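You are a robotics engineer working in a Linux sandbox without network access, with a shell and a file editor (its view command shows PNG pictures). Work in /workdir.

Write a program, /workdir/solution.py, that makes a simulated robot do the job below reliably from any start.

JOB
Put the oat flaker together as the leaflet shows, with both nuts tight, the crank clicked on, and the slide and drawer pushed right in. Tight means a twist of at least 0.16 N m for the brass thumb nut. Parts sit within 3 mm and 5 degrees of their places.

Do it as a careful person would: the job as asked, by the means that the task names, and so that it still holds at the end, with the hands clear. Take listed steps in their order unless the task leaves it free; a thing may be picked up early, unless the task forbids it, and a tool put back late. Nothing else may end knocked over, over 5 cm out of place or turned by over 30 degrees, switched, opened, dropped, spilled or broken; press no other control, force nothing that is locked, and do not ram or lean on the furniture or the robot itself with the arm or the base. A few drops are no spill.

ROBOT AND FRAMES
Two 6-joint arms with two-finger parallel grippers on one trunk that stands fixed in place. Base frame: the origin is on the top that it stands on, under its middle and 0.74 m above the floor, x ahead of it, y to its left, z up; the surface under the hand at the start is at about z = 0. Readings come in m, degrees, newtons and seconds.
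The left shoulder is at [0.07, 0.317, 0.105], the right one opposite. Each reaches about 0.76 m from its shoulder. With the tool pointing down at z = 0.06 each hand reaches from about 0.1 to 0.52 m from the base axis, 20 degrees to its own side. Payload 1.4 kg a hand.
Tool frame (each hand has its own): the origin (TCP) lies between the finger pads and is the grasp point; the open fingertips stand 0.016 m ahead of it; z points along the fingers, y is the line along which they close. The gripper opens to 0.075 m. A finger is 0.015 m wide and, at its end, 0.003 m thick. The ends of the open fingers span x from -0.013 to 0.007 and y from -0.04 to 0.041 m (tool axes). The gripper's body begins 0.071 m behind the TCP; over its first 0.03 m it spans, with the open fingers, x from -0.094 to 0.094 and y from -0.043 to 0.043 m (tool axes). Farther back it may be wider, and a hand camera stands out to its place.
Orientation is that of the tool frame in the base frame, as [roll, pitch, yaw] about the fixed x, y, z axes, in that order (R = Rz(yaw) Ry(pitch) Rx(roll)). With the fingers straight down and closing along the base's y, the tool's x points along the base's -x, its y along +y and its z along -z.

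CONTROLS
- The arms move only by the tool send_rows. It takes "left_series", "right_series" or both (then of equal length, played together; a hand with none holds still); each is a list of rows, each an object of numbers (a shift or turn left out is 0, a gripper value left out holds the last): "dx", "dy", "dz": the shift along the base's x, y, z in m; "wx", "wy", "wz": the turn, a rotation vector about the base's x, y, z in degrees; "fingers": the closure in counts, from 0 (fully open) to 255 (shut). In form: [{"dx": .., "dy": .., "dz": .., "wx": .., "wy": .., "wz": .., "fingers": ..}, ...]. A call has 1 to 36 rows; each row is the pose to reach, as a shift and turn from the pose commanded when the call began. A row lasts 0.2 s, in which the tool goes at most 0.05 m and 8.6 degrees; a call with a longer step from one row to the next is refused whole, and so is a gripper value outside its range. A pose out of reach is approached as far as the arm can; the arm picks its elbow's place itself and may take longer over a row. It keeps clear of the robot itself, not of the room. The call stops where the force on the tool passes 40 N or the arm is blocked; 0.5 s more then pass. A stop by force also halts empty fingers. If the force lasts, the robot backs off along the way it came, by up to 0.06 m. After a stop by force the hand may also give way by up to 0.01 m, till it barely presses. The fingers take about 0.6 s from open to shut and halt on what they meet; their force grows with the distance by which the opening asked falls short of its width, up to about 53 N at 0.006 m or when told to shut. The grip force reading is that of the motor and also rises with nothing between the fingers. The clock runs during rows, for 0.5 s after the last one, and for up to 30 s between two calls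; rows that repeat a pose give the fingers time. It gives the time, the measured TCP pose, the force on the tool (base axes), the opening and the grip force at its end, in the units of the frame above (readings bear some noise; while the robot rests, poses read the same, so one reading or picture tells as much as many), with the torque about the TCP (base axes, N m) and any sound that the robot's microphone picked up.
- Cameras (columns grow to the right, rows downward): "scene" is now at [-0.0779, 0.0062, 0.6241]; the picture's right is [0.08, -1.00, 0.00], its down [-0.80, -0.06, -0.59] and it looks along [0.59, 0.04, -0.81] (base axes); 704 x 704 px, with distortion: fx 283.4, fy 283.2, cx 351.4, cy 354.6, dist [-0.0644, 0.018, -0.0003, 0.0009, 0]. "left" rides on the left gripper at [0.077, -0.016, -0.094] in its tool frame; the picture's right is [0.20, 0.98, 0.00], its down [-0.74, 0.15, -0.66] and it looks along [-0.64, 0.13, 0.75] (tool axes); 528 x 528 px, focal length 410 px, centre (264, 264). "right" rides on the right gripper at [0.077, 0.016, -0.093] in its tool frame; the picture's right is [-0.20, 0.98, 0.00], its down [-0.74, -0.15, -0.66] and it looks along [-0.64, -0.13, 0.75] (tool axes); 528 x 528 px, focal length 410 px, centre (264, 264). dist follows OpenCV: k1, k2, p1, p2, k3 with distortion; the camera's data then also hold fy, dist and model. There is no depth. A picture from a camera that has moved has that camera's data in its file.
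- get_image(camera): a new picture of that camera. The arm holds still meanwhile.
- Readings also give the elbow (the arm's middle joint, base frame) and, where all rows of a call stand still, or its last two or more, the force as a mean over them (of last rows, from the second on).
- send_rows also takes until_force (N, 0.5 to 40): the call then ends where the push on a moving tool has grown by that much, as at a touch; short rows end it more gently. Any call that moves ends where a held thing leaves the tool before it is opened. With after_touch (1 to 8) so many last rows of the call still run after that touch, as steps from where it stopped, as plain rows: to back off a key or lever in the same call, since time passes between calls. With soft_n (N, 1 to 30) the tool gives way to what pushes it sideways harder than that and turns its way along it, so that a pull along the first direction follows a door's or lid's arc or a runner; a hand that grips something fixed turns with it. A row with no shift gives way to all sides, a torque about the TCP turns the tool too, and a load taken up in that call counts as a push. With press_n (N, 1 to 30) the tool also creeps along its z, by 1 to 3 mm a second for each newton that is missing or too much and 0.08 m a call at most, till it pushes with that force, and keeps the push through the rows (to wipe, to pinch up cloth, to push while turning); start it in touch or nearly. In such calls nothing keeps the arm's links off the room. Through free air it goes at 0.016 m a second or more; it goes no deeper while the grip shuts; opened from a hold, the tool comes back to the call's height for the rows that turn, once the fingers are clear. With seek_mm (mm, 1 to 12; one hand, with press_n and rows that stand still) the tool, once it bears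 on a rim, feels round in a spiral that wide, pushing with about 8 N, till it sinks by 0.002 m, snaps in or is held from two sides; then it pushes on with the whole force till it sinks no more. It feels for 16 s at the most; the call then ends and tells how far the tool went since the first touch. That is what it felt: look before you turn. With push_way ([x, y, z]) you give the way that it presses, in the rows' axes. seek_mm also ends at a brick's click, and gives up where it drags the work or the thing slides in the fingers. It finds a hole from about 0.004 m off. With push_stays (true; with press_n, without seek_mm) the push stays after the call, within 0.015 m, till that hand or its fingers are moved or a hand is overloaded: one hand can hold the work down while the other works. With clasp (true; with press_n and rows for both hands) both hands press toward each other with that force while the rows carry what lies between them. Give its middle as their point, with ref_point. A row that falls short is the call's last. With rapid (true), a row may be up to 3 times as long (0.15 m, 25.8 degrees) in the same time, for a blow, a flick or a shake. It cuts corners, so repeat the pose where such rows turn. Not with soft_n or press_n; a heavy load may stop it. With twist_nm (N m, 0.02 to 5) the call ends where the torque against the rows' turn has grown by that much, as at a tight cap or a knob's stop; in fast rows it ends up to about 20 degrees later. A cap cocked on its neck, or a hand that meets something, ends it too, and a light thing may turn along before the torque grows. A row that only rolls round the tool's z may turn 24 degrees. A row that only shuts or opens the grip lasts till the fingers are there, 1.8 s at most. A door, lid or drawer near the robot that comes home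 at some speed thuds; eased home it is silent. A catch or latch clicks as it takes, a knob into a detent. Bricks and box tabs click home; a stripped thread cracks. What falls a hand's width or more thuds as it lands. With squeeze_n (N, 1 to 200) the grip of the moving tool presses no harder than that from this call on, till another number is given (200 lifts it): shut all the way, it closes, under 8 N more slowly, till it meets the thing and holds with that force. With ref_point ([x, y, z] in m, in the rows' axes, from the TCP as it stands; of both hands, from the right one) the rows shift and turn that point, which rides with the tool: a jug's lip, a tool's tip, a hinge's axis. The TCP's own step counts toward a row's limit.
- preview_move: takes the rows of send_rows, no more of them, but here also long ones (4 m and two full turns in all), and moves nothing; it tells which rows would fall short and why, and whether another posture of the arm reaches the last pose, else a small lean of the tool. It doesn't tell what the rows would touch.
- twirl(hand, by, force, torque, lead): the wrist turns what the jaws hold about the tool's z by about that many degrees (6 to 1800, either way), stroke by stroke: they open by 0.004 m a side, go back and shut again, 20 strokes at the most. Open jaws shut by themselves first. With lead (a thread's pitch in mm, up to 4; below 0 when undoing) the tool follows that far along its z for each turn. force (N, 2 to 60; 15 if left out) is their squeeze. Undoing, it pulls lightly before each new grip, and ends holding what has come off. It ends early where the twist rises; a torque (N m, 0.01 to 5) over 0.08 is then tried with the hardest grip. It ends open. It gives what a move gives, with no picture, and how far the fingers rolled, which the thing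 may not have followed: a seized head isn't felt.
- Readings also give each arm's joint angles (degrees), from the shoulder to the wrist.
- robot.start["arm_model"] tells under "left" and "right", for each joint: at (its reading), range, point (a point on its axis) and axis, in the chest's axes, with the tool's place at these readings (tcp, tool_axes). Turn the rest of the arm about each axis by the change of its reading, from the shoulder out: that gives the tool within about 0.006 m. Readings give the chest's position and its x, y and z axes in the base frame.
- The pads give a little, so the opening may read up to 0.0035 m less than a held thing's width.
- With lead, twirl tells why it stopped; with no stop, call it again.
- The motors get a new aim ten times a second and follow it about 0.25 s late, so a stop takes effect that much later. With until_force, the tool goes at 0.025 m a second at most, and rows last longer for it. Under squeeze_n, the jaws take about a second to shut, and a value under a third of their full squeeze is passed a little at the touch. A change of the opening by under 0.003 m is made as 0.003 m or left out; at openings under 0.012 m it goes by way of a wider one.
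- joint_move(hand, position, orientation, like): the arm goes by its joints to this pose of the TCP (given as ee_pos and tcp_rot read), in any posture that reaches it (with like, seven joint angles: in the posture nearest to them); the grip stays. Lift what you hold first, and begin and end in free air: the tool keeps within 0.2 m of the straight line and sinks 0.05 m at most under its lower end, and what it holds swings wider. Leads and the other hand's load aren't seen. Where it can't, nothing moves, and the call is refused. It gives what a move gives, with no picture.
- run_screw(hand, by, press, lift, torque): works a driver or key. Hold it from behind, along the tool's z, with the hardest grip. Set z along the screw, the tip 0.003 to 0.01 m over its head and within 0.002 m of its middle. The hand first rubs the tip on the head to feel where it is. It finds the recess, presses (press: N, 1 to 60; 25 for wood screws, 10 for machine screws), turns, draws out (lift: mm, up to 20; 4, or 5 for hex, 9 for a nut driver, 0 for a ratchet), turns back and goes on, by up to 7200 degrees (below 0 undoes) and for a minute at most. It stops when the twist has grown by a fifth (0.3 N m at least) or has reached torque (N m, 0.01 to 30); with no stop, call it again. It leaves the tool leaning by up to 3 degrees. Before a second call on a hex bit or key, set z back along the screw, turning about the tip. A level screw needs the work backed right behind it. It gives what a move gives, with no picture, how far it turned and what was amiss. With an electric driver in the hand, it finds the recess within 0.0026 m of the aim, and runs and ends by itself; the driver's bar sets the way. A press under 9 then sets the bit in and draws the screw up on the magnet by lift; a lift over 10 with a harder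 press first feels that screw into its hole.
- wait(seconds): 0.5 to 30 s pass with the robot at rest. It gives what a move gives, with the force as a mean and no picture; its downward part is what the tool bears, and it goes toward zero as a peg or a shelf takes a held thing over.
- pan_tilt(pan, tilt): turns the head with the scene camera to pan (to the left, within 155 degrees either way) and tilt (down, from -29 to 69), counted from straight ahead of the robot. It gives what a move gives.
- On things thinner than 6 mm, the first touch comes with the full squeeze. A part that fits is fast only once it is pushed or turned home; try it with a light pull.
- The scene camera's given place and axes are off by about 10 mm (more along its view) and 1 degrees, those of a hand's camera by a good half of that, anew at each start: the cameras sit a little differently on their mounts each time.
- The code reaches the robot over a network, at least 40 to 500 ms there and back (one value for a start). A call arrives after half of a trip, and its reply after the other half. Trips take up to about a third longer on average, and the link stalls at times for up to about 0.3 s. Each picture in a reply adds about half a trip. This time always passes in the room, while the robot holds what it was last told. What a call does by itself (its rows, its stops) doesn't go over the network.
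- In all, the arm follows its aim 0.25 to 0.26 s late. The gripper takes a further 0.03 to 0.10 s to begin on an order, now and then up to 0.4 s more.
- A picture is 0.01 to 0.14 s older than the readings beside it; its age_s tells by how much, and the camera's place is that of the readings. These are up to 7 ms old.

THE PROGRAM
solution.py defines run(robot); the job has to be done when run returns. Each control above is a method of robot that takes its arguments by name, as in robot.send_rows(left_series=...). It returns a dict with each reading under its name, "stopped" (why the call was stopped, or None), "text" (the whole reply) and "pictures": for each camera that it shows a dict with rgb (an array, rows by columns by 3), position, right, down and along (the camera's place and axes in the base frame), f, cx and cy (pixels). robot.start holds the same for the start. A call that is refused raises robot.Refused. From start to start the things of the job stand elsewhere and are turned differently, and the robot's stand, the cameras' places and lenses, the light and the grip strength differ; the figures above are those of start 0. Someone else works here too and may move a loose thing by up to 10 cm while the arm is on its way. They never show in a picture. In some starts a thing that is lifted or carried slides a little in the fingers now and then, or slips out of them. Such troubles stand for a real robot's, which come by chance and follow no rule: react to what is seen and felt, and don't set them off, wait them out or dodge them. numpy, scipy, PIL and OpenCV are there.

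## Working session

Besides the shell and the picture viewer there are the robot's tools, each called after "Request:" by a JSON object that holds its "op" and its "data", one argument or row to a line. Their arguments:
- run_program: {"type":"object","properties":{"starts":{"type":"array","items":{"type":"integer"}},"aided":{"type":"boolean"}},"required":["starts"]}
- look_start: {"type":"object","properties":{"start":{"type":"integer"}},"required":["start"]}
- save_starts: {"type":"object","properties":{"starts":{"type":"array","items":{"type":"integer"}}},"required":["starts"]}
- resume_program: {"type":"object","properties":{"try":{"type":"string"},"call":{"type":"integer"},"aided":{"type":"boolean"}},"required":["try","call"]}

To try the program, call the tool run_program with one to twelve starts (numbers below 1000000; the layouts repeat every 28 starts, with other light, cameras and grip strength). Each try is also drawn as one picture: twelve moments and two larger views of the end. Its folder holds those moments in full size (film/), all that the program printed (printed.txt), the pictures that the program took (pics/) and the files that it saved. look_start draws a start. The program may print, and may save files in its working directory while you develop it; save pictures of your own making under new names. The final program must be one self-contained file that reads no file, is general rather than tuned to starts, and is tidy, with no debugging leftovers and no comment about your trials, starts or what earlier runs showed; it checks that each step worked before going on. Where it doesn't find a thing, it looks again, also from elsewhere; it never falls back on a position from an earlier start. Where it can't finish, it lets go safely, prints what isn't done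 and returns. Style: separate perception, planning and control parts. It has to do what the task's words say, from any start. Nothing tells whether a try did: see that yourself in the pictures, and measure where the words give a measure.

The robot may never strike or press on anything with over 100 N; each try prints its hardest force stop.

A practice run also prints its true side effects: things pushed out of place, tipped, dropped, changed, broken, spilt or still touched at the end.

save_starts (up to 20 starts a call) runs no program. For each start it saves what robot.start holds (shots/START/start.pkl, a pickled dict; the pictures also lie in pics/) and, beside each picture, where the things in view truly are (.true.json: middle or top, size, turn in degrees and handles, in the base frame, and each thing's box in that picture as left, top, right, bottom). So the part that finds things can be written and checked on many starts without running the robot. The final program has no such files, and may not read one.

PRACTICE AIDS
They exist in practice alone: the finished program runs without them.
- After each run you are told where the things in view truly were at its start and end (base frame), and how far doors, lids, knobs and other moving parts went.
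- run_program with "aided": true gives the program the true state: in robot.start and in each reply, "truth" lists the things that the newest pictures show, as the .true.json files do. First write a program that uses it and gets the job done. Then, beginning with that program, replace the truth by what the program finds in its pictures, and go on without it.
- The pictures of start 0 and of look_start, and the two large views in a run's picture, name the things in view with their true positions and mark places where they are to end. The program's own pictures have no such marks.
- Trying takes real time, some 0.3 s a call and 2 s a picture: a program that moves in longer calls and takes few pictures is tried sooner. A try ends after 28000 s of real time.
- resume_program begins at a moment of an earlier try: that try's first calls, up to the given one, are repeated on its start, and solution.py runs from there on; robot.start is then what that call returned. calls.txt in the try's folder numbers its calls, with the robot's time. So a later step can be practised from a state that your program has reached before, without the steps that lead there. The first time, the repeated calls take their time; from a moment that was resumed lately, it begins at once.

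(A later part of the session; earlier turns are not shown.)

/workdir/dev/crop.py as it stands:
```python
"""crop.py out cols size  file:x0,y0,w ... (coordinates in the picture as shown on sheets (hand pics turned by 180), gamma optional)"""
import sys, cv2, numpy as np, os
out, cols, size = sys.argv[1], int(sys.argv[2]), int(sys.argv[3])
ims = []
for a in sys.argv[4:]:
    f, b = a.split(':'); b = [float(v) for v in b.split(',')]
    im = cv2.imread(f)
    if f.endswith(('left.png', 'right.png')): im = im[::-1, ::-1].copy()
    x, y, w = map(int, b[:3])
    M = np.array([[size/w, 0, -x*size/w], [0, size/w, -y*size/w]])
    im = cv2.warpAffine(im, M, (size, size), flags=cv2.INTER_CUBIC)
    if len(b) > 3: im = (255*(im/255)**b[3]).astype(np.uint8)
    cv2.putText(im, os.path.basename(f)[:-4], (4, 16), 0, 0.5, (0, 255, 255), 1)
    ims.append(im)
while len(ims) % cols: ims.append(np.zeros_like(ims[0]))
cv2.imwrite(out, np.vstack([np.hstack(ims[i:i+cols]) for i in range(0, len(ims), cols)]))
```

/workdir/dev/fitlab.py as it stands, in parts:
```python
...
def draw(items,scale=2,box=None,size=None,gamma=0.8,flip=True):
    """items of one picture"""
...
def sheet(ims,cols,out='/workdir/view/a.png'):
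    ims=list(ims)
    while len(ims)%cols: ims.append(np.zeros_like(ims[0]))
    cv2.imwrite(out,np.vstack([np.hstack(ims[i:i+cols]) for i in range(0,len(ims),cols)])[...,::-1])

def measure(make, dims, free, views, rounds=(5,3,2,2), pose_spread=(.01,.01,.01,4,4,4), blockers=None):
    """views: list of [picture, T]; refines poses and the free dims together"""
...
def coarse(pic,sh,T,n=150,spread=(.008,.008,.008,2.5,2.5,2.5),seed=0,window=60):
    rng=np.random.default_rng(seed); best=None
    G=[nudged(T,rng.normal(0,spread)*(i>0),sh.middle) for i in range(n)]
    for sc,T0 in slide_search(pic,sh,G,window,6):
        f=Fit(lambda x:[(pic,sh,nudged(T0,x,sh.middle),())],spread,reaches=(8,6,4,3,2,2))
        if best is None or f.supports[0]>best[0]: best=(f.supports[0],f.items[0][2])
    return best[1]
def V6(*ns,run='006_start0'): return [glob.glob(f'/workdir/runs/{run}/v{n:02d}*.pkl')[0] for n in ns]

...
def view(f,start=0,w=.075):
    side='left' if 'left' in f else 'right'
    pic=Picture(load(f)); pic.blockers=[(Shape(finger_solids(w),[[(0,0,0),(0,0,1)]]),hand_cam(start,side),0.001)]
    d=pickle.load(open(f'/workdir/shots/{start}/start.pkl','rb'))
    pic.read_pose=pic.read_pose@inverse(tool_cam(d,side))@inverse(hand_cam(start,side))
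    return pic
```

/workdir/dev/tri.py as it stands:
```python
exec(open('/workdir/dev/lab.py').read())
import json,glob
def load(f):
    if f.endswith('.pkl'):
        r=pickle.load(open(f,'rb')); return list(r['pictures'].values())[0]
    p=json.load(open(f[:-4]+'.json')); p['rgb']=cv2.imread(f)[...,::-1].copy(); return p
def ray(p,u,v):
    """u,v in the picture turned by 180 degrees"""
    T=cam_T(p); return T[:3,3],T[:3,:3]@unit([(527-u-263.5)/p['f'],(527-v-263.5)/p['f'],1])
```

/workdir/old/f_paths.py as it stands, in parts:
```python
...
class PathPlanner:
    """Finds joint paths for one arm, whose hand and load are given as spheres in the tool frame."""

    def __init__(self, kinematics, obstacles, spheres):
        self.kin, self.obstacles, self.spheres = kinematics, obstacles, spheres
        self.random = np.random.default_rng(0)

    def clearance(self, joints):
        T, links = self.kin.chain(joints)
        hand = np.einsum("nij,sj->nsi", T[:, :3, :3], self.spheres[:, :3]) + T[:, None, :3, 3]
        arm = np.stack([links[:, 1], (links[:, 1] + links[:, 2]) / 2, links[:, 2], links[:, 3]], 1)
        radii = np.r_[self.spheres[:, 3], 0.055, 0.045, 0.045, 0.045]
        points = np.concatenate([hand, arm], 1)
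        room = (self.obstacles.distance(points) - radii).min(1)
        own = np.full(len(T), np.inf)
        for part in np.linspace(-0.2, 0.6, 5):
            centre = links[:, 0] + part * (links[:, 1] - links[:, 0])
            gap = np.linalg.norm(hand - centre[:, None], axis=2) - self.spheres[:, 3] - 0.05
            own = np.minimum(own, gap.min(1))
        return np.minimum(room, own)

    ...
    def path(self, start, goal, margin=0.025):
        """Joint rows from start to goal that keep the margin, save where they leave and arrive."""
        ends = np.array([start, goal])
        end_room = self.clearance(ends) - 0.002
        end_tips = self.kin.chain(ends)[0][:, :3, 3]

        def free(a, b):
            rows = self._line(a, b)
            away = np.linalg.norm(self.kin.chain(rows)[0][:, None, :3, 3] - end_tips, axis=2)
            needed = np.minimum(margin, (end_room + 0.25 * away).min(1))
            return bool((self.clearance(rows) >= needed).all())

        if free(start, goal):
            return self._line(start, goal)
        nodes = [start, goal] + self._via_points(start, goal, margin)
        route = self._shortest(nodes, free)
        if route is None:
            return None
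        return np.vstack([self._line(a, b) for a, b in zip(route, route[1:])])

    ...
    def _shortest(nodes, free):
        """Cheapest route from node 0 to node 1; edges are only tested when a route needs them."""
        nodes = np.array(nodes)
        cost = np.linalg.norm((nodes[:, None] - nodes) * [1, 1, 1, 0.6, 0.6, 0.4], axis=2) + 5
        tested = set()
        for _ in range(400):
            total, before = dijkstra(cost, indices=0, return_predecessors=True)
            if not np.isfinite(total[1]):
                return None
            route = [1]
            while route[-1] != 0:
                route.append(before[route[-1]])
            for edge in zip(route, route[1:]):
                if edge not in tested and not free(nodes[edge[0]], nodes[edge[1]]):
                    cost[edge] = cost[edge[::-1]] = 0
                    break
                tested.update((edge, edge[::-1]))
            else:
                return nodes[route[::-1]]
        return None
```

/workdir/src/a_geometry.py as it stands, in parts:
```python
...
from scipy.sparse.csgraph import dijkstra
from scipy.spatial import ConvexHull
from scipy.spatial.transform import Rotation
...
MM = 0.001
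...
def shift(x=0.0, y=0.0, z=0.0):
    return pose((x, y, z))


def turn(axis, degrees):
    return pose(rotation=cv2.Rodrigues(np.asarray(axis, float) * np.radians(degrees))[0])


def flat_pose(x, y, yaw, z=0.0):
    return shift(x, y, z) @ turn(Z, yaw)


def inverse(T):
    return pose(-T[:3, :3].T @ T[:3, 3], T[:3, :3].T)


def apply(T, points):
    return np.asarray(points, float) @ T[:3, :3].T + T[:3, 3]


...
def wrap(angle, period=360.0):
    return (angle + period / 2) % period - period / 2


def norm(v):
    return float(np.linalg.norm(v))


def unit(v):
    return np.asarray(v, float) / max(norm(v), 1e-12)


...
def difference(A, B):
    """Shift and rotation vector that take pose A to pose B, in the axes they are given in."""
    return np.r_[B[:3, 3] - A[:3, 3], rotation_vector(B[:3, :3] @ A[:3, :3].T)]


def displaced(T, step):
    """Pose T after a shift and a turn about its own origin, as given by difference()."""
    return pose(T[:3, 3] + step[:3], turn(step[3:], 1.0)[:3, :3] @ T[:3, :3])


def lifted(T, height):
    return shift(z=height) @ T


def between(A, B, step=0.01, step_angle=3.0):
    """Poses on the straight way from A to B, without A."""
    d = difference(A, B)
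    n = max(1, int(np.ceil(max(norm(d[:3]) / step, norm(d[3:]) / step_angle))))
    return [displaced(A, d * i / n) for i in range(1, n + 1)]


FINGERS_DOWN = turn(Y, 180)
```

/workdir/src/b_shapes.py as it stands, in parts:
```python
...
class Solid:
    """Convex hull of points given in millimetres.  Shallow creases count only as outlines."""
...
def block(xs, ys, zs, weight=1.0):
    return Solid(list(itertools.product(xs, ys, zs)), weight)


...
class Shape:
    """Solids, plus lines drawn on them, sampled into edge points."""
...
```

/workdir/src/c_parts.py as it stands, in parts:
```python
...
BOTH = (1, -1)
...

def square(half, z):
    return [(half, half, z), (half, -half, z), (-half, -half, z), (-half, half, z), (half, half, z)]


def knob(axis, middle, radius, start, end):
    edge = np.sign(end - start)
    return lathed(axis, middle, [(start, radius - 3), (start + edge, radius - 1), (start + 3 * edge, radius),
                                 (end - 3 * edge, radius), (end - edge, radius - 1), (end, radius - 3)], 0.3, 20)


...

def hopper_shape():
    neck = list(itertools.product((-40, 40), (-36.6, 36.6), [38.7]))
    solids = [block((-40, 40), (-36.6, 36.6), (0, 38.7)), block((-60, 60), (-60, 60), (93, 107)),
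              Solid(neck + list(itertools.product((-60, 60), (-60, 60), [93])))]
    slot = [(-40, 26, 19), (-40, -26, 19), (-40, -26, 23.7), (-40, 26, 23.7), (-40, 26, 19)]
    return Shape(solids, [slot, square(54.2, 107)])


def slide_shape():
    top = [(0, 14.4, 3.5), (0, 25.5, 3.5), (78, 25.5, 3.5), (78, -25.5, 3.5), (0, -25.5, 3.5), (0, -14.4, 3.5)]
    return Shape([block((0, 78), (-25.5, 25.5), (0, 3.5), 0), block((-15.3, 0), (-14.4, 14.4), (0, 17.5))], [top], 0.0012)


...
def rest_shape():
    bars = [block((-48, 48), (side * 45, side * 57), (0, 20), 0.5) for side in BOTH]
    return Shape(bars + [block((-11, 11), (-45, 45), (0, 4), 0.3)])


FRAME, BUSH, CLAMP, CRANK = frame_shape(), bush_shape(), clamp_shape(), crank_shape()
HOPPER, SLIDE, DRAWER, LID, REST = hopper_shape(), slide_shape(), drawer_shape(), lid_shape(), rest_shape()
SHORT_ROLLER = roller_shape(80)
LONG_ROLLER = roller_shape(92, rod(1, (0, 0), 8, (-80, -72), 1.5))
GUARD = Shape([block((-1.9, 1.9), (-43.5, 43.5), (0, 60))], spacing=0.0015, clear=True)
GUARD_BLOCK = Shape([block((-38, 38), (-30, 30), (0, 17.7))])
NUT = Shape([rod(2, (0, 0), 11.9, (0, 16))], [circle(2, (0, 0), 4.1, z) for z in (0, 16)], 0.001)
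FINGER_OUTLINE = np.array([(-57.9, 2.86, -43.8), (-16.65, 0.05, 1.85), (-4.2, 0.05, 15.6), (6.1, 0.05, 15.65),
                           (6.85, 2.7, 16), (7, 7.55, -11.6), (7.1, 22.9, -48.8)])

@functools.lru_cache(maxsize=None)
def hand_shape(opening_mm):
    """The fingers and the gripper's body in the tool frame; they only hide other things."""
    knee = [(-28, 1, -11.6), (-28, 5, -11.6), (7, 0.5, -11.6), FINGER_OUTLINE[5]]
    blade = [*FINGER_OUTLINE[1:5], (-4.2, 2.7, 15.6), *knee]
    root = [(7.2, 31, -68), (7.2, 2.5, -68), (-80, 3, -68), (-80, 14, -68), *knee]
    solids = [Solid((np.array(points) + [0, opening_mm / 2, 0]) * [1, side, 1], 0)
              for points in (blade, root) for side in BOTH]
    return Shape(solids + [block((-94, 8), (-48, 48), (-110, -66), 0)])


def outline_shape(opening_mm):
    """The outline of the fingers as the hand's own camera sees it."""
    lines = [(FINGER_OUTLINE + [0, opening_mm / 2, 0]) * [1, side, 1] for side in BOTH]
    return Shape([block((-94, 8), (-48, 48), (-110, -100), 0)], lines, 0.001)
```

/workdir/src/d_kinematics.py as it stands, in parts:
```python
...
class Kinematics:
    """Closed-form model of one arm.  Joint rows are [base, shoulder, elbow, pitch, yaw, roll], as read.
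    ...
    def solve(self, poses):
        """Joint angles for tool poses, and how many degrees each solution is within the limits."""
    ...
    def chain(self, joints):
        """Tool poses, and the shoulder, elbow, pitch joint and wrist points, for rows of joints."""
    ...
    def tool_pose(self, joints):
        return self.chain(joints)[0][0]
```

View /workdir/view/a.png

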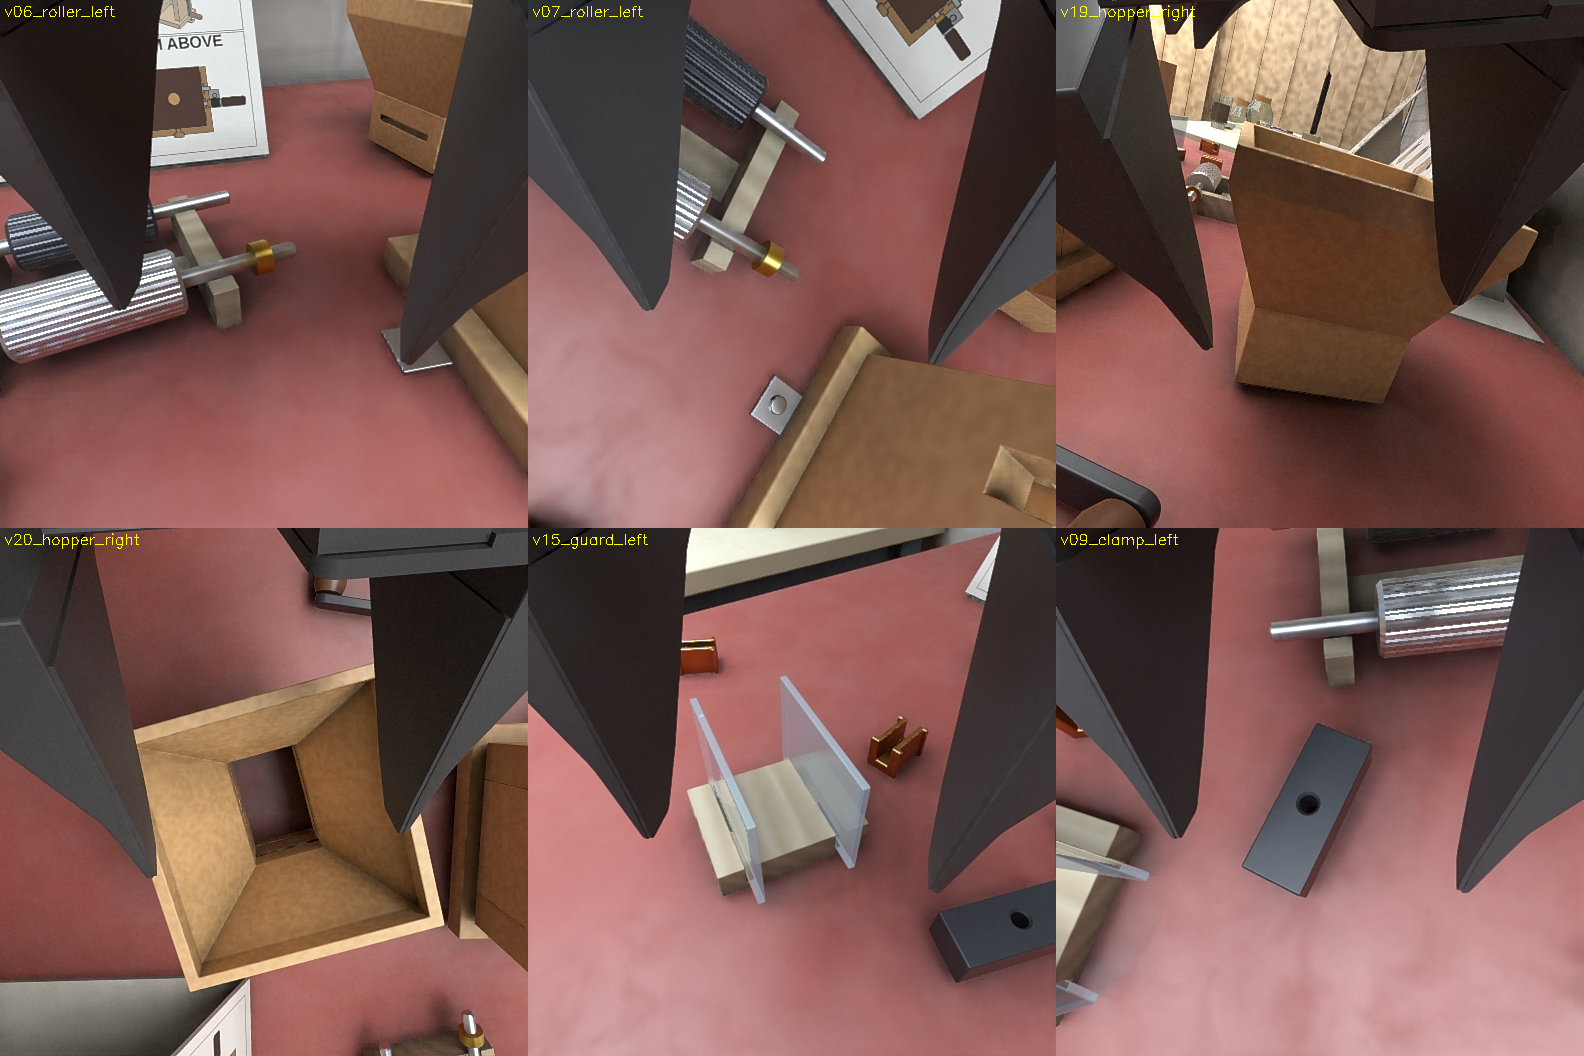

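```bash
cd /workdir; cat > /tmp/m2.py <<'EOF'
exec(open('/workdir/dev/fitlab.py').read())
ims=[]
def rest(L=48,y0=46,y1=55,h=24,pw=11,ph=6):
    return Shape([block((-L,L),(s*y0,s*y1),(0,h)) for s in BOTH]+[block((-pw,pw),(-y0,y0),(0,ph))])
V=[]
for f in V6(5,7,6):
    pic=view(f); B=inverse(pic.read_pose)
    rl=coarse(pic,LONG_ROLLER,B@flat_pose(.386,.261,12+0,.024)@shift(y=.006),40,window=90)
    T=rl@shift(.0315,0,-.024)
    rs=rl@shift(.063,0,0)
    pic.blockers+=[(LONG_ROLLER,rl,.001),(SHORT_ROLLER,rs,.001)]
    V.append([pic,coarse(pic,rest(),T,40,(.002,.002,.002,2,5,2),window=20)])
d,sh=measure(rest,dict(L=48,y0=46,y1=55,h=24,pw=11,ph=6),['L','y0','y1','h','pw','ph'],V[:2],rounds=(8,6,4,3,2))
ims+=[draw([(v[0],sh,v[1],())],size=600) for v in V[:2]]
def hop(a=15,b=25,z=38,t=54.2,r=93):
    return Shape([block((-60,60),(s*t,s*60),(r,107)) for s in BOTH]+[block((s*t,s*60),(-t,t),(r,107)) for s in BOTH],[[(a,b,z),(a,-b,z),(-a,-b,z),(-a,b,z),(a,b,z)]]+[[(a*i,b*j,z),(t*i,t*j,r)] for i in BOTH for j in BOTH])
pic=view(V6(20)[0]); T=coarse(pic,hop(),inverse(pic.read_pose)@flat_pose(.539,.021,-76,.005),40,window=90)
V=[[pic,T]]; d,sh=measure(hop,dict(a=15,b=25,z=38,t=54.2,r=93),['a','b','t','z'],V,rounds=(14,10,8,6,4,3,2))
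ims.append(draw([(pic,sh,V[0][1],())],size=600))
sheet(ims,3)
EOF
python3 /tmp/m2.py; python3 dev/crop.py view/b.png 3 500 runs/006_start0/v06_roller_left.png:230,215,80 runs/006_start0/v07_roller_left.png:210,225,80 runs/006_start0/v20_hopper_right.png:395,465,70
```

```text
L=46.26(1.30), y0=46.39(1.29), y1=58.38(1.63), h=22.75(0.71), pw=12.08(0.38), ph=4.20(0.43)
support [0.87, 0.88]
a=15.34(0.29), b=19.50(0.16), t=54.45(0.05), z=54.69(1.19)
support [0.67]
```

View /workdir/view/a.png

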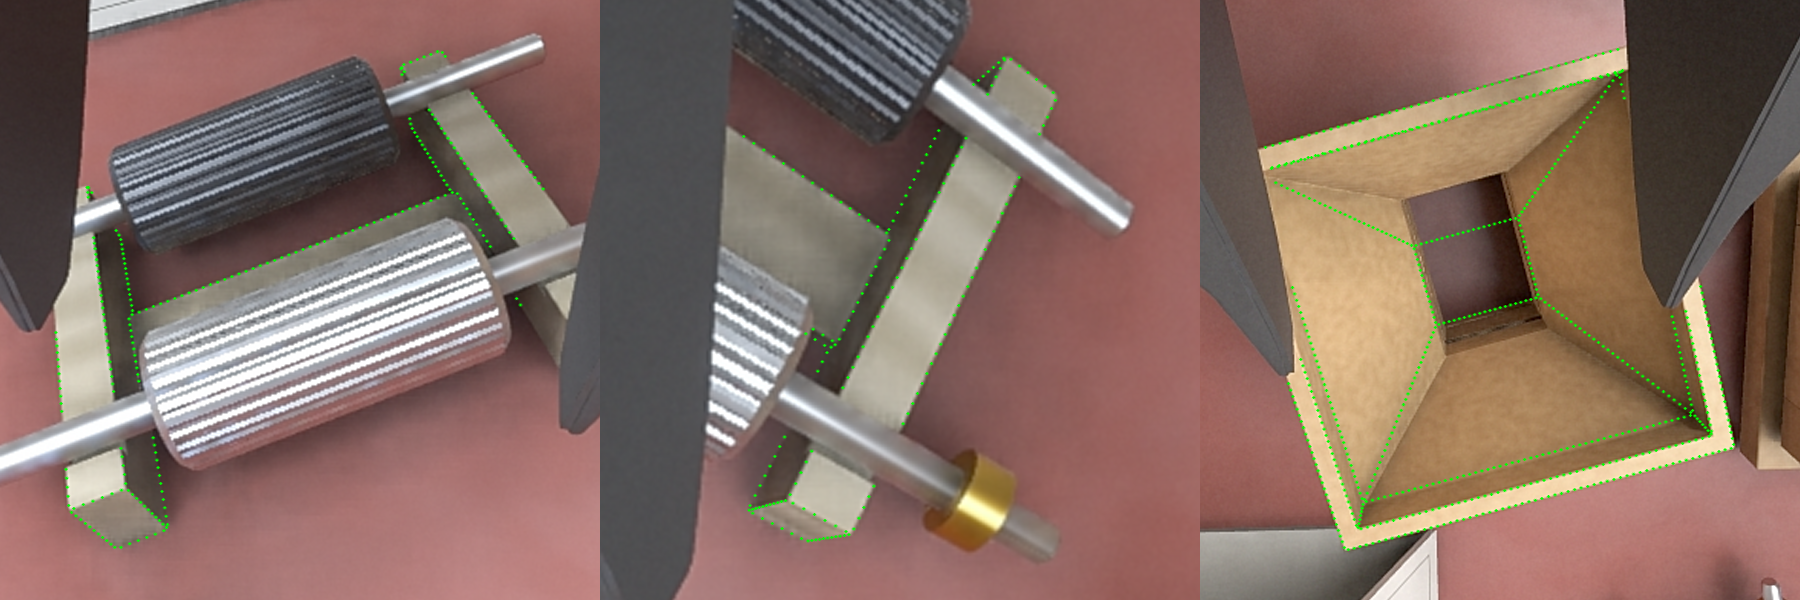

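View /workdir/view/b.png

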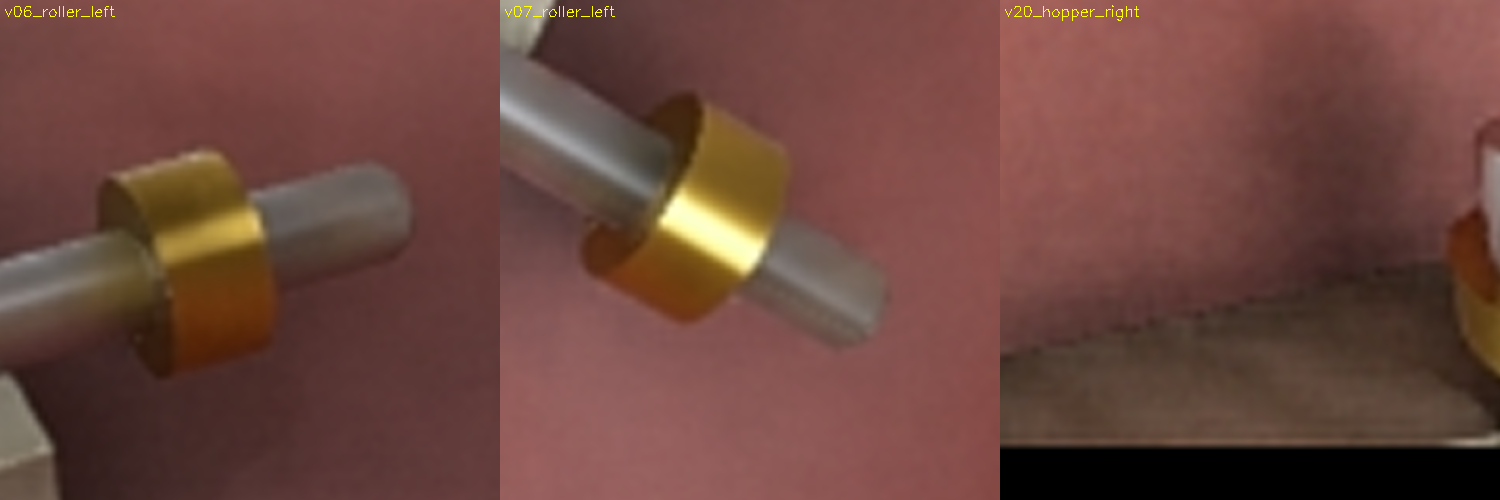

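```bash
cd /workdir; python3 - <<'EOF'
p='/workdir/src/c_parts.py'; s=open(p).read()
a=s.index('def hopper_shape'); b=s.index('def slide_shape')
s=s[:a]+'''def hopper_shape():
    solids = [block((-40, 40), (-36.6, 36.6), (0, 38.7))]
    sections = ((40, 36.6, 38.7), (17, 31, 38.7), (60, 60, 93), (54.4, 54.4, 93))
    for side in BOTH:
        wall = (54.4 * side, 60 * side)
        solids += [block(wall, (-60, 60), (93, 107)), block((-54.4, 54.4), wall, (93, 107)),
                   Solid([(x * side, y * end, z) for x, y, z in sections for end in BOTH]),
                   Solid([(x * end, y * side, z) for x, y, z in sections for end in BOTH])]
    return Shape(solids, [[(-40, 26, 19), (-40, -26, 19), (-40, -26, 23.7), (-40, 26, 23.7), (-40, 26, 19)]])


'''+s[b:]
a=s.index('def square('); b=s.index('def knob(')
s=s[:a]+s[b:]
s=s.replace("block((-48, 48), (side * 45, side * 57), (0, 20), 0.5)","block((-47, 47), (side * 46, side * 58), (0, 24), 0.5)").replace("block((-11, 11), (-45, 45), (0, 4), 0.3)","block((-12, 12), (-46, 46), (0, 4.2), 0.3)")
a=s.index('@functools.lru_cache')
s=s[:a]+'''@functools.lru_cache(maxsize=None)
def hand_shape(opening_mm):
    """The fingers and the gripper's body in the tool frame; they only hide other things."""
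    knee = [(-28, 1, -11.6), (-28, 7.5, -11.6), (7, 0.5, -11.6), FINGER_OUTLINE[5]]
    blade = [*FINGER_OUTLINE[1:5], (-4.2, 2.7, 15.6), *knee]
    root = [(7.2, 30, -68), (7.2, 2.5, -68), (-85, 3, -68), (-85, 26, -68), *knee]
    solids = [Solid((np.array(points) + [0, opening_mm / 2, 0]) * [1, side, 1], 0)
              for points in (blade, root) for side in BOTH]
    return Shape(solids + [block((-97, 8), (-48, 48), (-92, -66), 0), rod(2, (-44, 0), 32, (-92, -180), 0, 8)])


def outline_shape(opening_mm):
    """The outline of the fingers as the hand's own camera sees it."""
    lines = [(FINGER_OUTLINE + [0, opening_mm / 2, 0]) * [1, side, 1] for side in BOTH]
    return Shape([block((-94, 8), (-48, 48), (-110, -100), 0)], lines, 0.001)


FINGER_SECTIONS = [(14.2, -5.4, 3), (11, -8.4, 3.3), (7, -12, 4), (2, -16.5, 5), (-4, -22, 6), (-12, -29, 8),
                   (-22, -38, 12), (-34, -49, 17), (-48, -62, 23), (-60, -97, 25)]
BODY_SPHERES = [(x, y, -82, 20) for x in (-80, -45, -10) for y in (-26, 0, 26)] + [
    (-44, 0, -112, 34), (-44, 0, -150, 38), (10, 0, -112, 14), (35, 0, -110, 14), (60, 0, -108, 14)]


@functools.lru_cache(maxsize=None)
def hand_spheres(opening_mm, camera_y_mm):
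    """Rows of x, y, z, radius that cover the hand, in the tool frame."""
    rows = BODY_SPHERES + [(87, camera_y_mm, -105, 20)]
    for z, far, thickness in FINGER_SECTIONS:
        radius = thickness / 2
        for x in np.linspace(far + radius, 7 - radius, int((7 - far - thickness) / max(4, 1.6 * radius)) + 2):
            rows += [(x, side * (opening_mm / 2 + radius), z, radius) for side in BOTH]
    return np.array(rows) * MM
'''
open(p,'w').write(s)
EOF
cat > src/e_world.py <<'EOF'
# =====================================================================================
# The world: the kinds of part, the ways to hold them, and where everything is believed to be
# =====================================================================================

FINGERTIP = 0.016


def pinches(centre, closing, width, depths, cost=0.0, along=None, leans=range(-180, 180, 10)):
    """Grasps that close along one axis, with the fingertips reaching so many mm past the centre.

    Gives rows of (tool pose in the part's frame, width, cost), one for each lean about the closing
    axis, counted from the direction given as along.
    """
    closing = unit(closing)
    if along is None:
        along = -Z if abs(closing[2]) < 0.5 else X
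    rows = []
    for lean, depth, side in itertools.product(leans, depths, BOTH):
        z = turn(closing, lean)[:3, :3] @ along
        rotation = np.stack([np.cross(side * closing, z), side * closing, z], 1)
        position = np.array(centre) * MM + z * (depth * MM - FINGERTIP)
        rows.append((pose(position, rotation), width * MM, cost + 0.5 * (depths[0] - depth)))
    return rows


def turns(axis, step, period=360):
    return [turn(axis, angle) for angle in np.arange(0, period, step)]


class Kind:
    """A sort of thing: its shape, its pose on the table at no yaw, the turns that leave it alike, its grasps."""

    def __init__(self, name, shape, lying=np.eye(4), alike=(np.eye(4),), grasps=(), squeeze=200):
        self.name, self.shape, self.lying, self.alike, self.squeeze = name, shape, lying, list(alike), squeeze
        self.grasps, self.widths, self.costs = (np.array([row[k] for row in grasps]) for k in range(3))


def roller_grasps():
    return [row for spin in turns(Y, 15) for y in (-12, 0, 12) for row in
            pinches((0, y, 0), spin[:3, 0], 30, [5], abs(y) / 6, -spin[:3, 2], range(-40, 41, 20))]


def round_grasps(height, width, depths):
    return [row for spin in turns(Z, 15, 180) for row in
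            pinches((0, 0, height), spin[:3, 0], width, depths, leans=range(-60, 61, 10))]


def hopper_grasps():
    return [row for side in turns(Z, 90) for row in
            pinches(side[:3, :3] @ [57.2, 0, 101], side[:3, 0], 5.6, [4], leans=range(-60, 61, 10))]


def drawer_grasps():
    leans = range(-50, 51, 10)
    sides = [row for side in BOTH for x, cost in ((20, 0), (45, 1)) for row in
             pinches((x, 36 * side, 40), Y, 4.6, [8], cost, leans=leans)]
    return sides + pinches((88.9, 0, 40), X, 4.6, [8], 3, leans=leans) + pinches((-1.3, 0, 42), X, 11.8, [6], 3, leans=leans)


ROLLER_HEIGHT, GUARD_HEIGHT = 0.024, 0.005
HALF_TURNS = turns(Z, 180)
KINDS = {kind.name: kind for kind in (
    Kind("frame", FRAME), Kind("roller rest", REST), Kind("guard block", GUARD_BLOCK),
    Kind("bush", BUSH, alike=HALF_TURNS, grasps=pinches((0, 0, 10), Y, 30.8, [5.5, 3.5])),
    Kind("short roller", SHORT_ROLLER, shift(z=ROLLER_HEIGHT),
         [flip @ spin for flip in HALF_TURNS for spin in turns(Y, 15)], roller_grasps()),
    Kind("long roller", LONG_ROLLER, shift(z=ROLLER_HEIGHT), turns(Y, 15), roller_grasps()),
    Kind("guard", GUARD, shift(z=GUARD_HEIGHT), HALF_TURNS,
         pinches((0, 0, 50), X, 3.8, [7, 4], leans=range(-60, 61, 10))),
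    Kind("clamp", CLAMP, shift(z=0.0075), HALF_TURNS, pinches((0, 0, 10), Y, 24, [5, 3])),
    Kind("nut", NUT, alike=turns(Z, 15), grasps=round_grasps(9, 23.8, [4])),
    Kind("crank", CRANK, shift(z=0.01) @ turn(Y, -90), turns(Y, -15, 91), pinches((0, -5, 0), Z, 20, [4], along=X)),
    Kind("hopper", HOPPER, shift(z=0.005), grasps=hopper_grasps()),
    Kind("slide", SLIDE, grasps=pinches((-8.5, 0, 10), Y, 28.8, [4], leans=range(-60, 61, 10))),
    Kind("drawer", DRAWER, grasps=drawer_grasps()),
    Kind("lid", LID, shift(z=0.005), turns(Z, 90), round_grasps(28.7, 24.4, [8])))}


class Thing:
    """One thing in the room.  While an arm holds it, its pose follows from that arm's."""

    def __init__(self, kind, place):
        self.kind, self.shape = kind, kind.shape
        self.place, self.holder, self.grip, self.fitted = place, None, None, False

    @property
    def pose(self):
        return self.place if self.holder is None else self.holder.pose @ self.grip

    @property
    def middle(self):
        return apply(self.pose, self.shape.middle)

    @property
    def top(self):
        return apply(self.pose, self.shape.corners)[:, 2].max()


def obstacle(place, xs, ys, zs):
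    return Thing(Kind("obstacle", Shape([block(xs, ys, zs, 0)])), place)


class World:
    """The frame, the other things and the two arms."""

    def __init__(self, arms):
        self.arms, self.frame = arms, None
        self.things = [obstacle(np.eye(4), (-50, 50), (-50, 50), (0, 50)),
                       obstacle(np.eye(4), (-110, 25), (-25, 25), (0, 700))]

    def add(self, name, place):
        self.things.append(Thing(KINDS[name], place))
        return self.things[-1]

    def named(self, name):
        return [thing for thing in self.things if thing.kind.name == name]

    def loose(self, name):
        return [thing for thing in self.named(name) if not thing.fitted]

    def other(self, arm):
        return self.arms[1] if arm is self.arms[0] else self.arms[0]

    def load(self, arm):
        return next((thing for thing in self.things if thing.holder is arm), None)
EOF
cat > src/h_planning.py <<'EOF'
# =====================================================================================
# Planning: room around the arms, paths, places to look from, grasps
# =====================================================================================

LINK_RADII = np.array([0.05, 0.055, 0.045, 0.045, 0.045, 0.045])


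def link_points(links):
    shoulder, elbow, pitch, wrist = links.transpose(1, 0, 2)
    return np.stack([(shoulder + elbow) / 2, elbow, (2 * elbow + pitch) / 3, (elbow + 2 * pitch) / 3, pitch, wrist], 1)


def placed_points(poses, spheres):
    return np.einsum("nij,sj->nsi", poses[:, :3, :3], spheres[:, :3]) + poses[:, None, :3, 3]


class Space:
    """The room that one arm has: the table, all things but the skipped ones, and the other arm."""

    FAR = 0.06

    def __init__(self, world, arm, skip=(), alone=False):
        self.arm, self.kin = arm, arm.kin
        self.bodies = [(thing.shape, inverse(thing.pose), thing.middle) for thing in world.things
                       if thing.holder is not arm and thing not in skip]
        other = world.other(arm)
        T, links = other.kin.chain(other.joints)
        feet = [(*a.kin.mount[:2, 3], z, 0.06) for a in world.arms for z in (0.02, 0.09)]
        spheres = other.spheres()
        self.balls = np.array(feet) if alone else np.vstack([
            feet, np.c_[link_points(links)[0], LINK_RADII], np.c_[placed_points(T, spheres)[0], spheres[:, 3]][spheres[:, 3] > 0.003]])

    def distance(self, points, radii):
        """The least gap for each row of spheres."""
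        flat, radii = points.reshape(-1, 3), np.tile(radii, len(points))
        gap = np.minimum(flat[:, 2] - radii, self.FAR)
        tree = cKDTree(flat, balanced_tree=False, compact_nodes=False)
        for shape, back, middle in self.bodies:
            near = np.array(tree.query_ball_point(middle, shape.radius + 2 * self.FAR), int)
            local = apply(back, flat[near])
            beyond = np.maximum(np.maximum(shape.low - local, local - shape.high), 0)
            close = np.sqrt((beyond * beyond).sum(1)) - radii[near] < gap[near]
            near = near[close]
            gap[near] = np.minimum(gap[near], shape.distance(local[close]) - radii[near])
        low, high = flat.min(0) - 2 * self.FAR, flat.max(0) + 2 * self.FAR
        for ball in self.balls[((self.balls[:, :3] > low - 0.06) & (self.balls[:, :3] < high + 0.06)).all(1)]:
            away = flat - ball[:3]
            gap = np.minimum(gap, np.sqrt((away * away).sum(1)) - radii - ball[3])
        return gap.reshape(len(points), -1).min(1)

    def hand_room(self, poses, spheres):
        return self.distance(placed_points(np.asarray(poses).reshape(-1, 4, 4), spheres), spheres[:, 3])

    def room(self, joints, spheres):
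        """The least gap that the arm, with these spheres for its hand, has at each row of joints."""
        T, links = self.kin.chain(joints)
        hand, arm = placed_points(T, spheres), link_points(links)
        gap = self.distance(np.concatenate([hand, arm[:, 1:]], 1), np.r_[spheres[:, 3], LINK_RADII[1:]])
        for centre in (arm[:, 0], arm[:, 1]):
            gap = np.minimum(gap, (np.linalg.norm(hand - centre[:, None], axis=2) - spheres[:, 3] - 0.05).min(1))
        return gap


class PathPlanner:
    """Finds joint paths for one arm, whose hand and load are given as spheres in the tool frame."""

    def __init__(self, space, spheres):
        self.space, self.kin, self.spheres = space, space.kin, spheres
        self.random = np.random.default_rng(0)

    def room(self, joints):
        return self.space.room(joints, self.spheres)

    @staticmethod
    def _line(a, b):
        return a + (b - a) * np.linspace(0, 1, int(np.abs((b - a) * [1, 1, 1, 0.7, 0.6, 0.4]).max() / 1.5) + 2)[:, None]

    def path(self, start, goal, margin):
        """Joint rows from start to goal that keep the margin, save where they leave and arrive."""
        ends = np.array([start, goal])
        end_room = self.room(ends) - 0.003
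        end_tips = self.kin.chain(ends)[0][:, :3, 3]

        def free(a, b):
            rows = self._line(a, b)
            away = np.linalg.norm(self.kin.chain(rows)[0][:, None, :3, 3] - end_tips, axis=2)
            needed = np.minimum(margin, (end_room + 0.2 * away).min(1))
            return all((self.room(rows[part]) >= needed[part]).all() for part in (slice(1, None, 5), slice(None)))

        if free(start, goal):
            return self._line(start, goal)
        route = self._shortest([start, goal] + self._via_points(start, goal, margin), free)
        return None if route is None else np.vstack([self._line(a, b) for a, b in zip(route, route[1:])])

    def _via_points(self, start, goal, margin):
        found = []
        for q in (start, goal):
            T = self.kin.tool_pose(q)
            backed = [T @ shift(z=-d) for d in (0.04, 0.08)] + [lifted(T, d) for d in (0.03, 0.06, 0.1)]
            joints, slack = self.kin.solve(backed + [shift(x=-d) @ T for d in (0.03, 0.06)])
            found += list(joints[slack > 0])
        for part in np.linspace(0, 1, 5):
            q = start + part * (goal - start)
            found += [q - [0, up, bend, 0, 0, 0] for up, bend in ((8, 8), (15, 5), (5, 20), (20, 25), (35, 10), (25, -15))]
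            found += list(q + self.random.normal([0, -12, -12, 0, 0, 0], [15, 15, 15, 15, 10, 10], (5, 6)))
        found = np.clip(found, self.kin.low + 2, self.kin.high - 2)
        found[:, 2] = np.maximum(found[:, 2], 32)
        return list(found[self.room(found) > margin / 2])

    @staticmethod
    def _shortest(nodes, free):
        """Cheapest route from node 0 to node 1; edges are only tested when a route needs them."""
        nodes = np.array(nodes)
        cost = np.linalg.norm((nodes[:, None] - nodes) * [1, 1, 1, 0.6, 0.6, 0.4], axis=2) + 5
        tested = set()
        for _ in range(300):
            total, before = dijkstra(cost, indices=0, return_predecessors=True)
            if not np.isfinite(total[1]):
                return None
            route = [1]
            while route[-1] != 0:
                route.append(before[route[-1]])
            for edge in zip(route, route[1:]):
                if edge not in tested and not free(nodes[edge[0]], nodes[edge[1]]):
                    cost[edge] = cost[edge[::-1]] = 0
                    break
                tested.update((edge, edge[::-1]))
            else:
                return nodes[route[::-1]]
        return None


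VIEW_TURNS = np.array([turn(Z, yaw) @ turn(Y, -pitch) @ turn(X, lean) @ FINGERS_DOWN for yaw in range(-180, 180, 15)
                       for pitch in range(-30, 61, 10) for lean in range(-45, 46, 15)])


def viewpoints(world, arm, target, distance, elevation, azimuth=None, room=0.02, skip=(), limit=3):
    """Tool poses from which the hand's camera sees the target, the best first.

    The camera should look down by the elevation and, if one is given, toward the azimuth.
    """
    ranges = distance * np.array([1.0, 1.15, 1.35])
    poses = np.repeat(VIEW_TURNS, len(ranges), axis=0)
    ranges = np.tile(ranges, len(VIEW_TURNS))
    sight = poses[:, :3, :3] @ arm.camera[:3, :3] @ unit([0, -0.17, 1])
    eyes = target - sight * ranges[:, None]
    poses[:, :3, 3] = eyes - poses[:, :3, :3] @ arm.camera[:3, 3]
    q, slack = arm.kin.solve(poses)
    cost = np.abs(np.degrees(np.arcsin(-sight[:, 2])) - elevation) + 60 * (ranges / distance - 1)
    cost += 0.04 * np.abs(q - arm.joints).sum(1) + 0.1 * np.abs(q[:, 4] - 90)
    if azimuth is not None:
        cost += 0.7 * np.abs(wrap(np.degrees(np.arctan2(sight[:, 1], sight[:, 0])) - azimuth))
    order = np.flatnonzero(slack > 3)
    order = order[np.argsort(cost[order])]
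    space, spheres, found = Space(world, arm), arm.spheres(), []
    hiding = Space(world, arm, skip, alone=True)
    for batch in np.array_split(order, max(1, len(order) // 25)):
        if len(batch) == 0 or len(found) >= limit:
            break
        batch = batch[space.room(q[batch], spheres) > room]
        for i in batch:
            line = eyes[i] + np.linspace(0, 0.88, 25)[:, None] * (target - eyes[i])
            if len(found) < limit and hiding.distance(line[None], np.zeros(len(line)))[0] > 0.004:
                found.append(poses[i])
    return found


class Grasping:
    """Rates the grasps of a thing at one place or another, for one arm."""

    def __init__(self, world, arm, thing):
        self.arm, self.thing, self.kind = arm, thing, thing.kind
        self.space = Space(world, arm, [thing], alone=True)

    def reach_costs(self, place, way, index=slice(None)):
        """Cost of each grasp for the arm's joints, at the place and at the way's other end; inf out of reach."""
        tools = place @ self.kind.grasps[index]
        q, slack = self.arm.kin.solve(tools)
        slack = np.minimum(slack, self.arm.kin.solve(pose(way) @ tools)[1])
        return np.where(slack > 2.5, 0.3 * np.maximum(10 - slack, 0) + 0.03 * np.abs(q[:, 4] - 90), np.inf)

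    def room(self, place, way, index, gap):
        """The least room that the hand has in one grasp along the way, with its fingers so far open."""
        tool = place @ self.kind.grasps[index]
        joints = self.arm.kin.solve([pose(way * part) @ tool for part in (0, 0.3, 0.6, 1)])[0]
        return self.space.room(joints, self.arm.spheres(self.kind.widths[index] + 2 * gap)).min()

    def room_cost(self, place, way, index, gap):
        room = self.room(place, way, index, gap)
        return np.inf if room < 0.0008 else 1500 * max(0.004 - room, 0) + 100 * max(0.012 - room, 0)
EOF
cat > src/i_control.py <<'EOF'
# =====================================================================================
# Control: one arm, with its friction and its errors made up for
# =====================================================================================


class Trouble(Exception):
    """A step has failed; it may be worth trying again."""


class Arm:
    """Poses here are where the tool truly is, as far as the cameras have shown."""

    FRICTION = np.array([0.36, 0.38, 0.48, 0.33, 0.33, 0.31])
    BACKLASH = np.array([0.13, 0.02, 0.0, 0.0, 0.0, 0.02])
    FULL_OPENING = 0.075

    def __init__(self, robot, side):
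        self.robot, self.side = robot, side
        self.nominal = Kinematics(robot.start["arm_model"][side])
        self.kin = Kinematics(self.nominal.description, Kinematics.USUAL_ERRORS)
        self.heading, self.bias, self.trim, self.correction = np.zeros((4, 6))
        self.note(robot.start)
        self.nominal_camera = self.camera = inverse(self.read_pose) @ camera_pose(robot.start["pictures"][side])
        self.command, self.aim = self.read_pose, self.joints

    def note(self, reply):
        rotation = Rotation.from_euler("xyz", reply[self.side + "_tcp_rot"], degrees=True).as_matrix()
        self.read_pose = pose(reply[self.side + "_ee_pos"], rotation)
        self.force = np.array(reply[self.side + "_ft_force"])
        self.torque = np.array(reply[self.side + "_wrist_torque"])
        self.opening, self.squeeze = reply[self.side + "_width"], reply[self.side + "_finger_force"]

    @property
    def joints(self):
        return self.nominal.solve(self.read_pose)[0][0] - self.BACKLASH * self.heading

    @property
    def pose(self):
        return displaced(self.kin.tool_pose(self.joints), self.correction)

    @property
    def goal(self):
        """The pose that the arm was last sent to."""
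        return displaced(self.kin.tool_pose(self.aim), self.correction)

    def spheres(self, opening=None):
        opening = self.opening if opening is None else min(opening, self.FULL_OPENING)
        return hand_spheres(int(round(opening / MM)), int(self.nominal_camera[1, 3] / MM))

    def joints_for(self, poses):
        joints, slack = self.kin.solve([displaced(T, -self.correction) for T in poses])
        if slack.min() < -1:
            raise Trouble("the %s arm cannot reach" % self.side)
        return joints

    def rows(self, joints, opening=None):
        """Rows for send_rows that lead through the joint rows, each with the pose it commands."""
        ahead = []
        for q in joints:
            self.heading = np.clip(self.heading + (q - self.aim) / 0.12, -1, 1)
            self.aim = q
            ahead.append(q + self.FRICTION * self.heading + self.bias + self.trim)
        commands = [self.command]
        for T in self.nominal.chain(ahead)[0]:
            commands += between(commands[-1], T, 0.049, 8.4)
        return commands[1:]

    def play(self, joints, opening=None, **options):
        """Leads the arm through rows of joints; gives the reason if the robot stopped it."""
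        commands = self.rows(joints)
        grip = {} if opening is None else {"fingers": float(np.clip(255 * (1 - opening / self.FULL_OPENING), 0, 255))}
        for first in range(0, len(commands), 36):
            part = commands[first:first + 36]
            rows = [dict(zip(("dx", "dy", "dz", "wx", "wy", "wz"), map(float, difference(self.command, T))), **grip)
                    for T in part]
            self.reply = self.robot.send_rows(**{self.side + "_series": rows}, **options)
            self.note(self.reply)
            self.command = part[-1]
            if self.reply["stopped"]:
                self.take_reading_as_command()
                return self.reply["stopped"]
        return None

    def take_reading_as_command(self):
        self.heading, self.trim = np.zeros((2, 6))
        self.command, self.aim = self.read_pose, self.joints

    def through(self, poses, **options):
        return self.play(self.joints_for(poses), **options)

    def line(self, T, step=0.02, **options):
        return self.through(between(self.goal, T, step, 300 * step), **options)

    def fingers(self, opening, **options):
        return self.play([self.aim], opening, **options)

    def settle(self, T, tolerance=0.0008, tries=4):
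        """Moves to a pose in free air, and makes up for what the joints fall short."""
        self.line(T)
        for _ in range(tries):
            miss = difference(self.pose, T)
            if norm(miss[:3]) < tolerance and norm(miss[3:]) < 600 * tolerance:
                break
            error = self.aim - self.joints
            back = (error * self.heading < 0) & (np.abs(error) > 0.1)
            self.trim += np.where(back, 0.3 * error, 0.9 * error * (error * self.heading >= 0))
            self.heading = np.where(back, 0.6 * np.sign(error), self.heading)
            self.play([self.aim])
        return norm(difference(self.pose, T)[:3])
EOF
sed -i 's/from scipy.spatial import ConvexHull/from scipy.spatial import ConvexHull, cKDTree/' src/a_geometry.py
```

```text
(no output)
```

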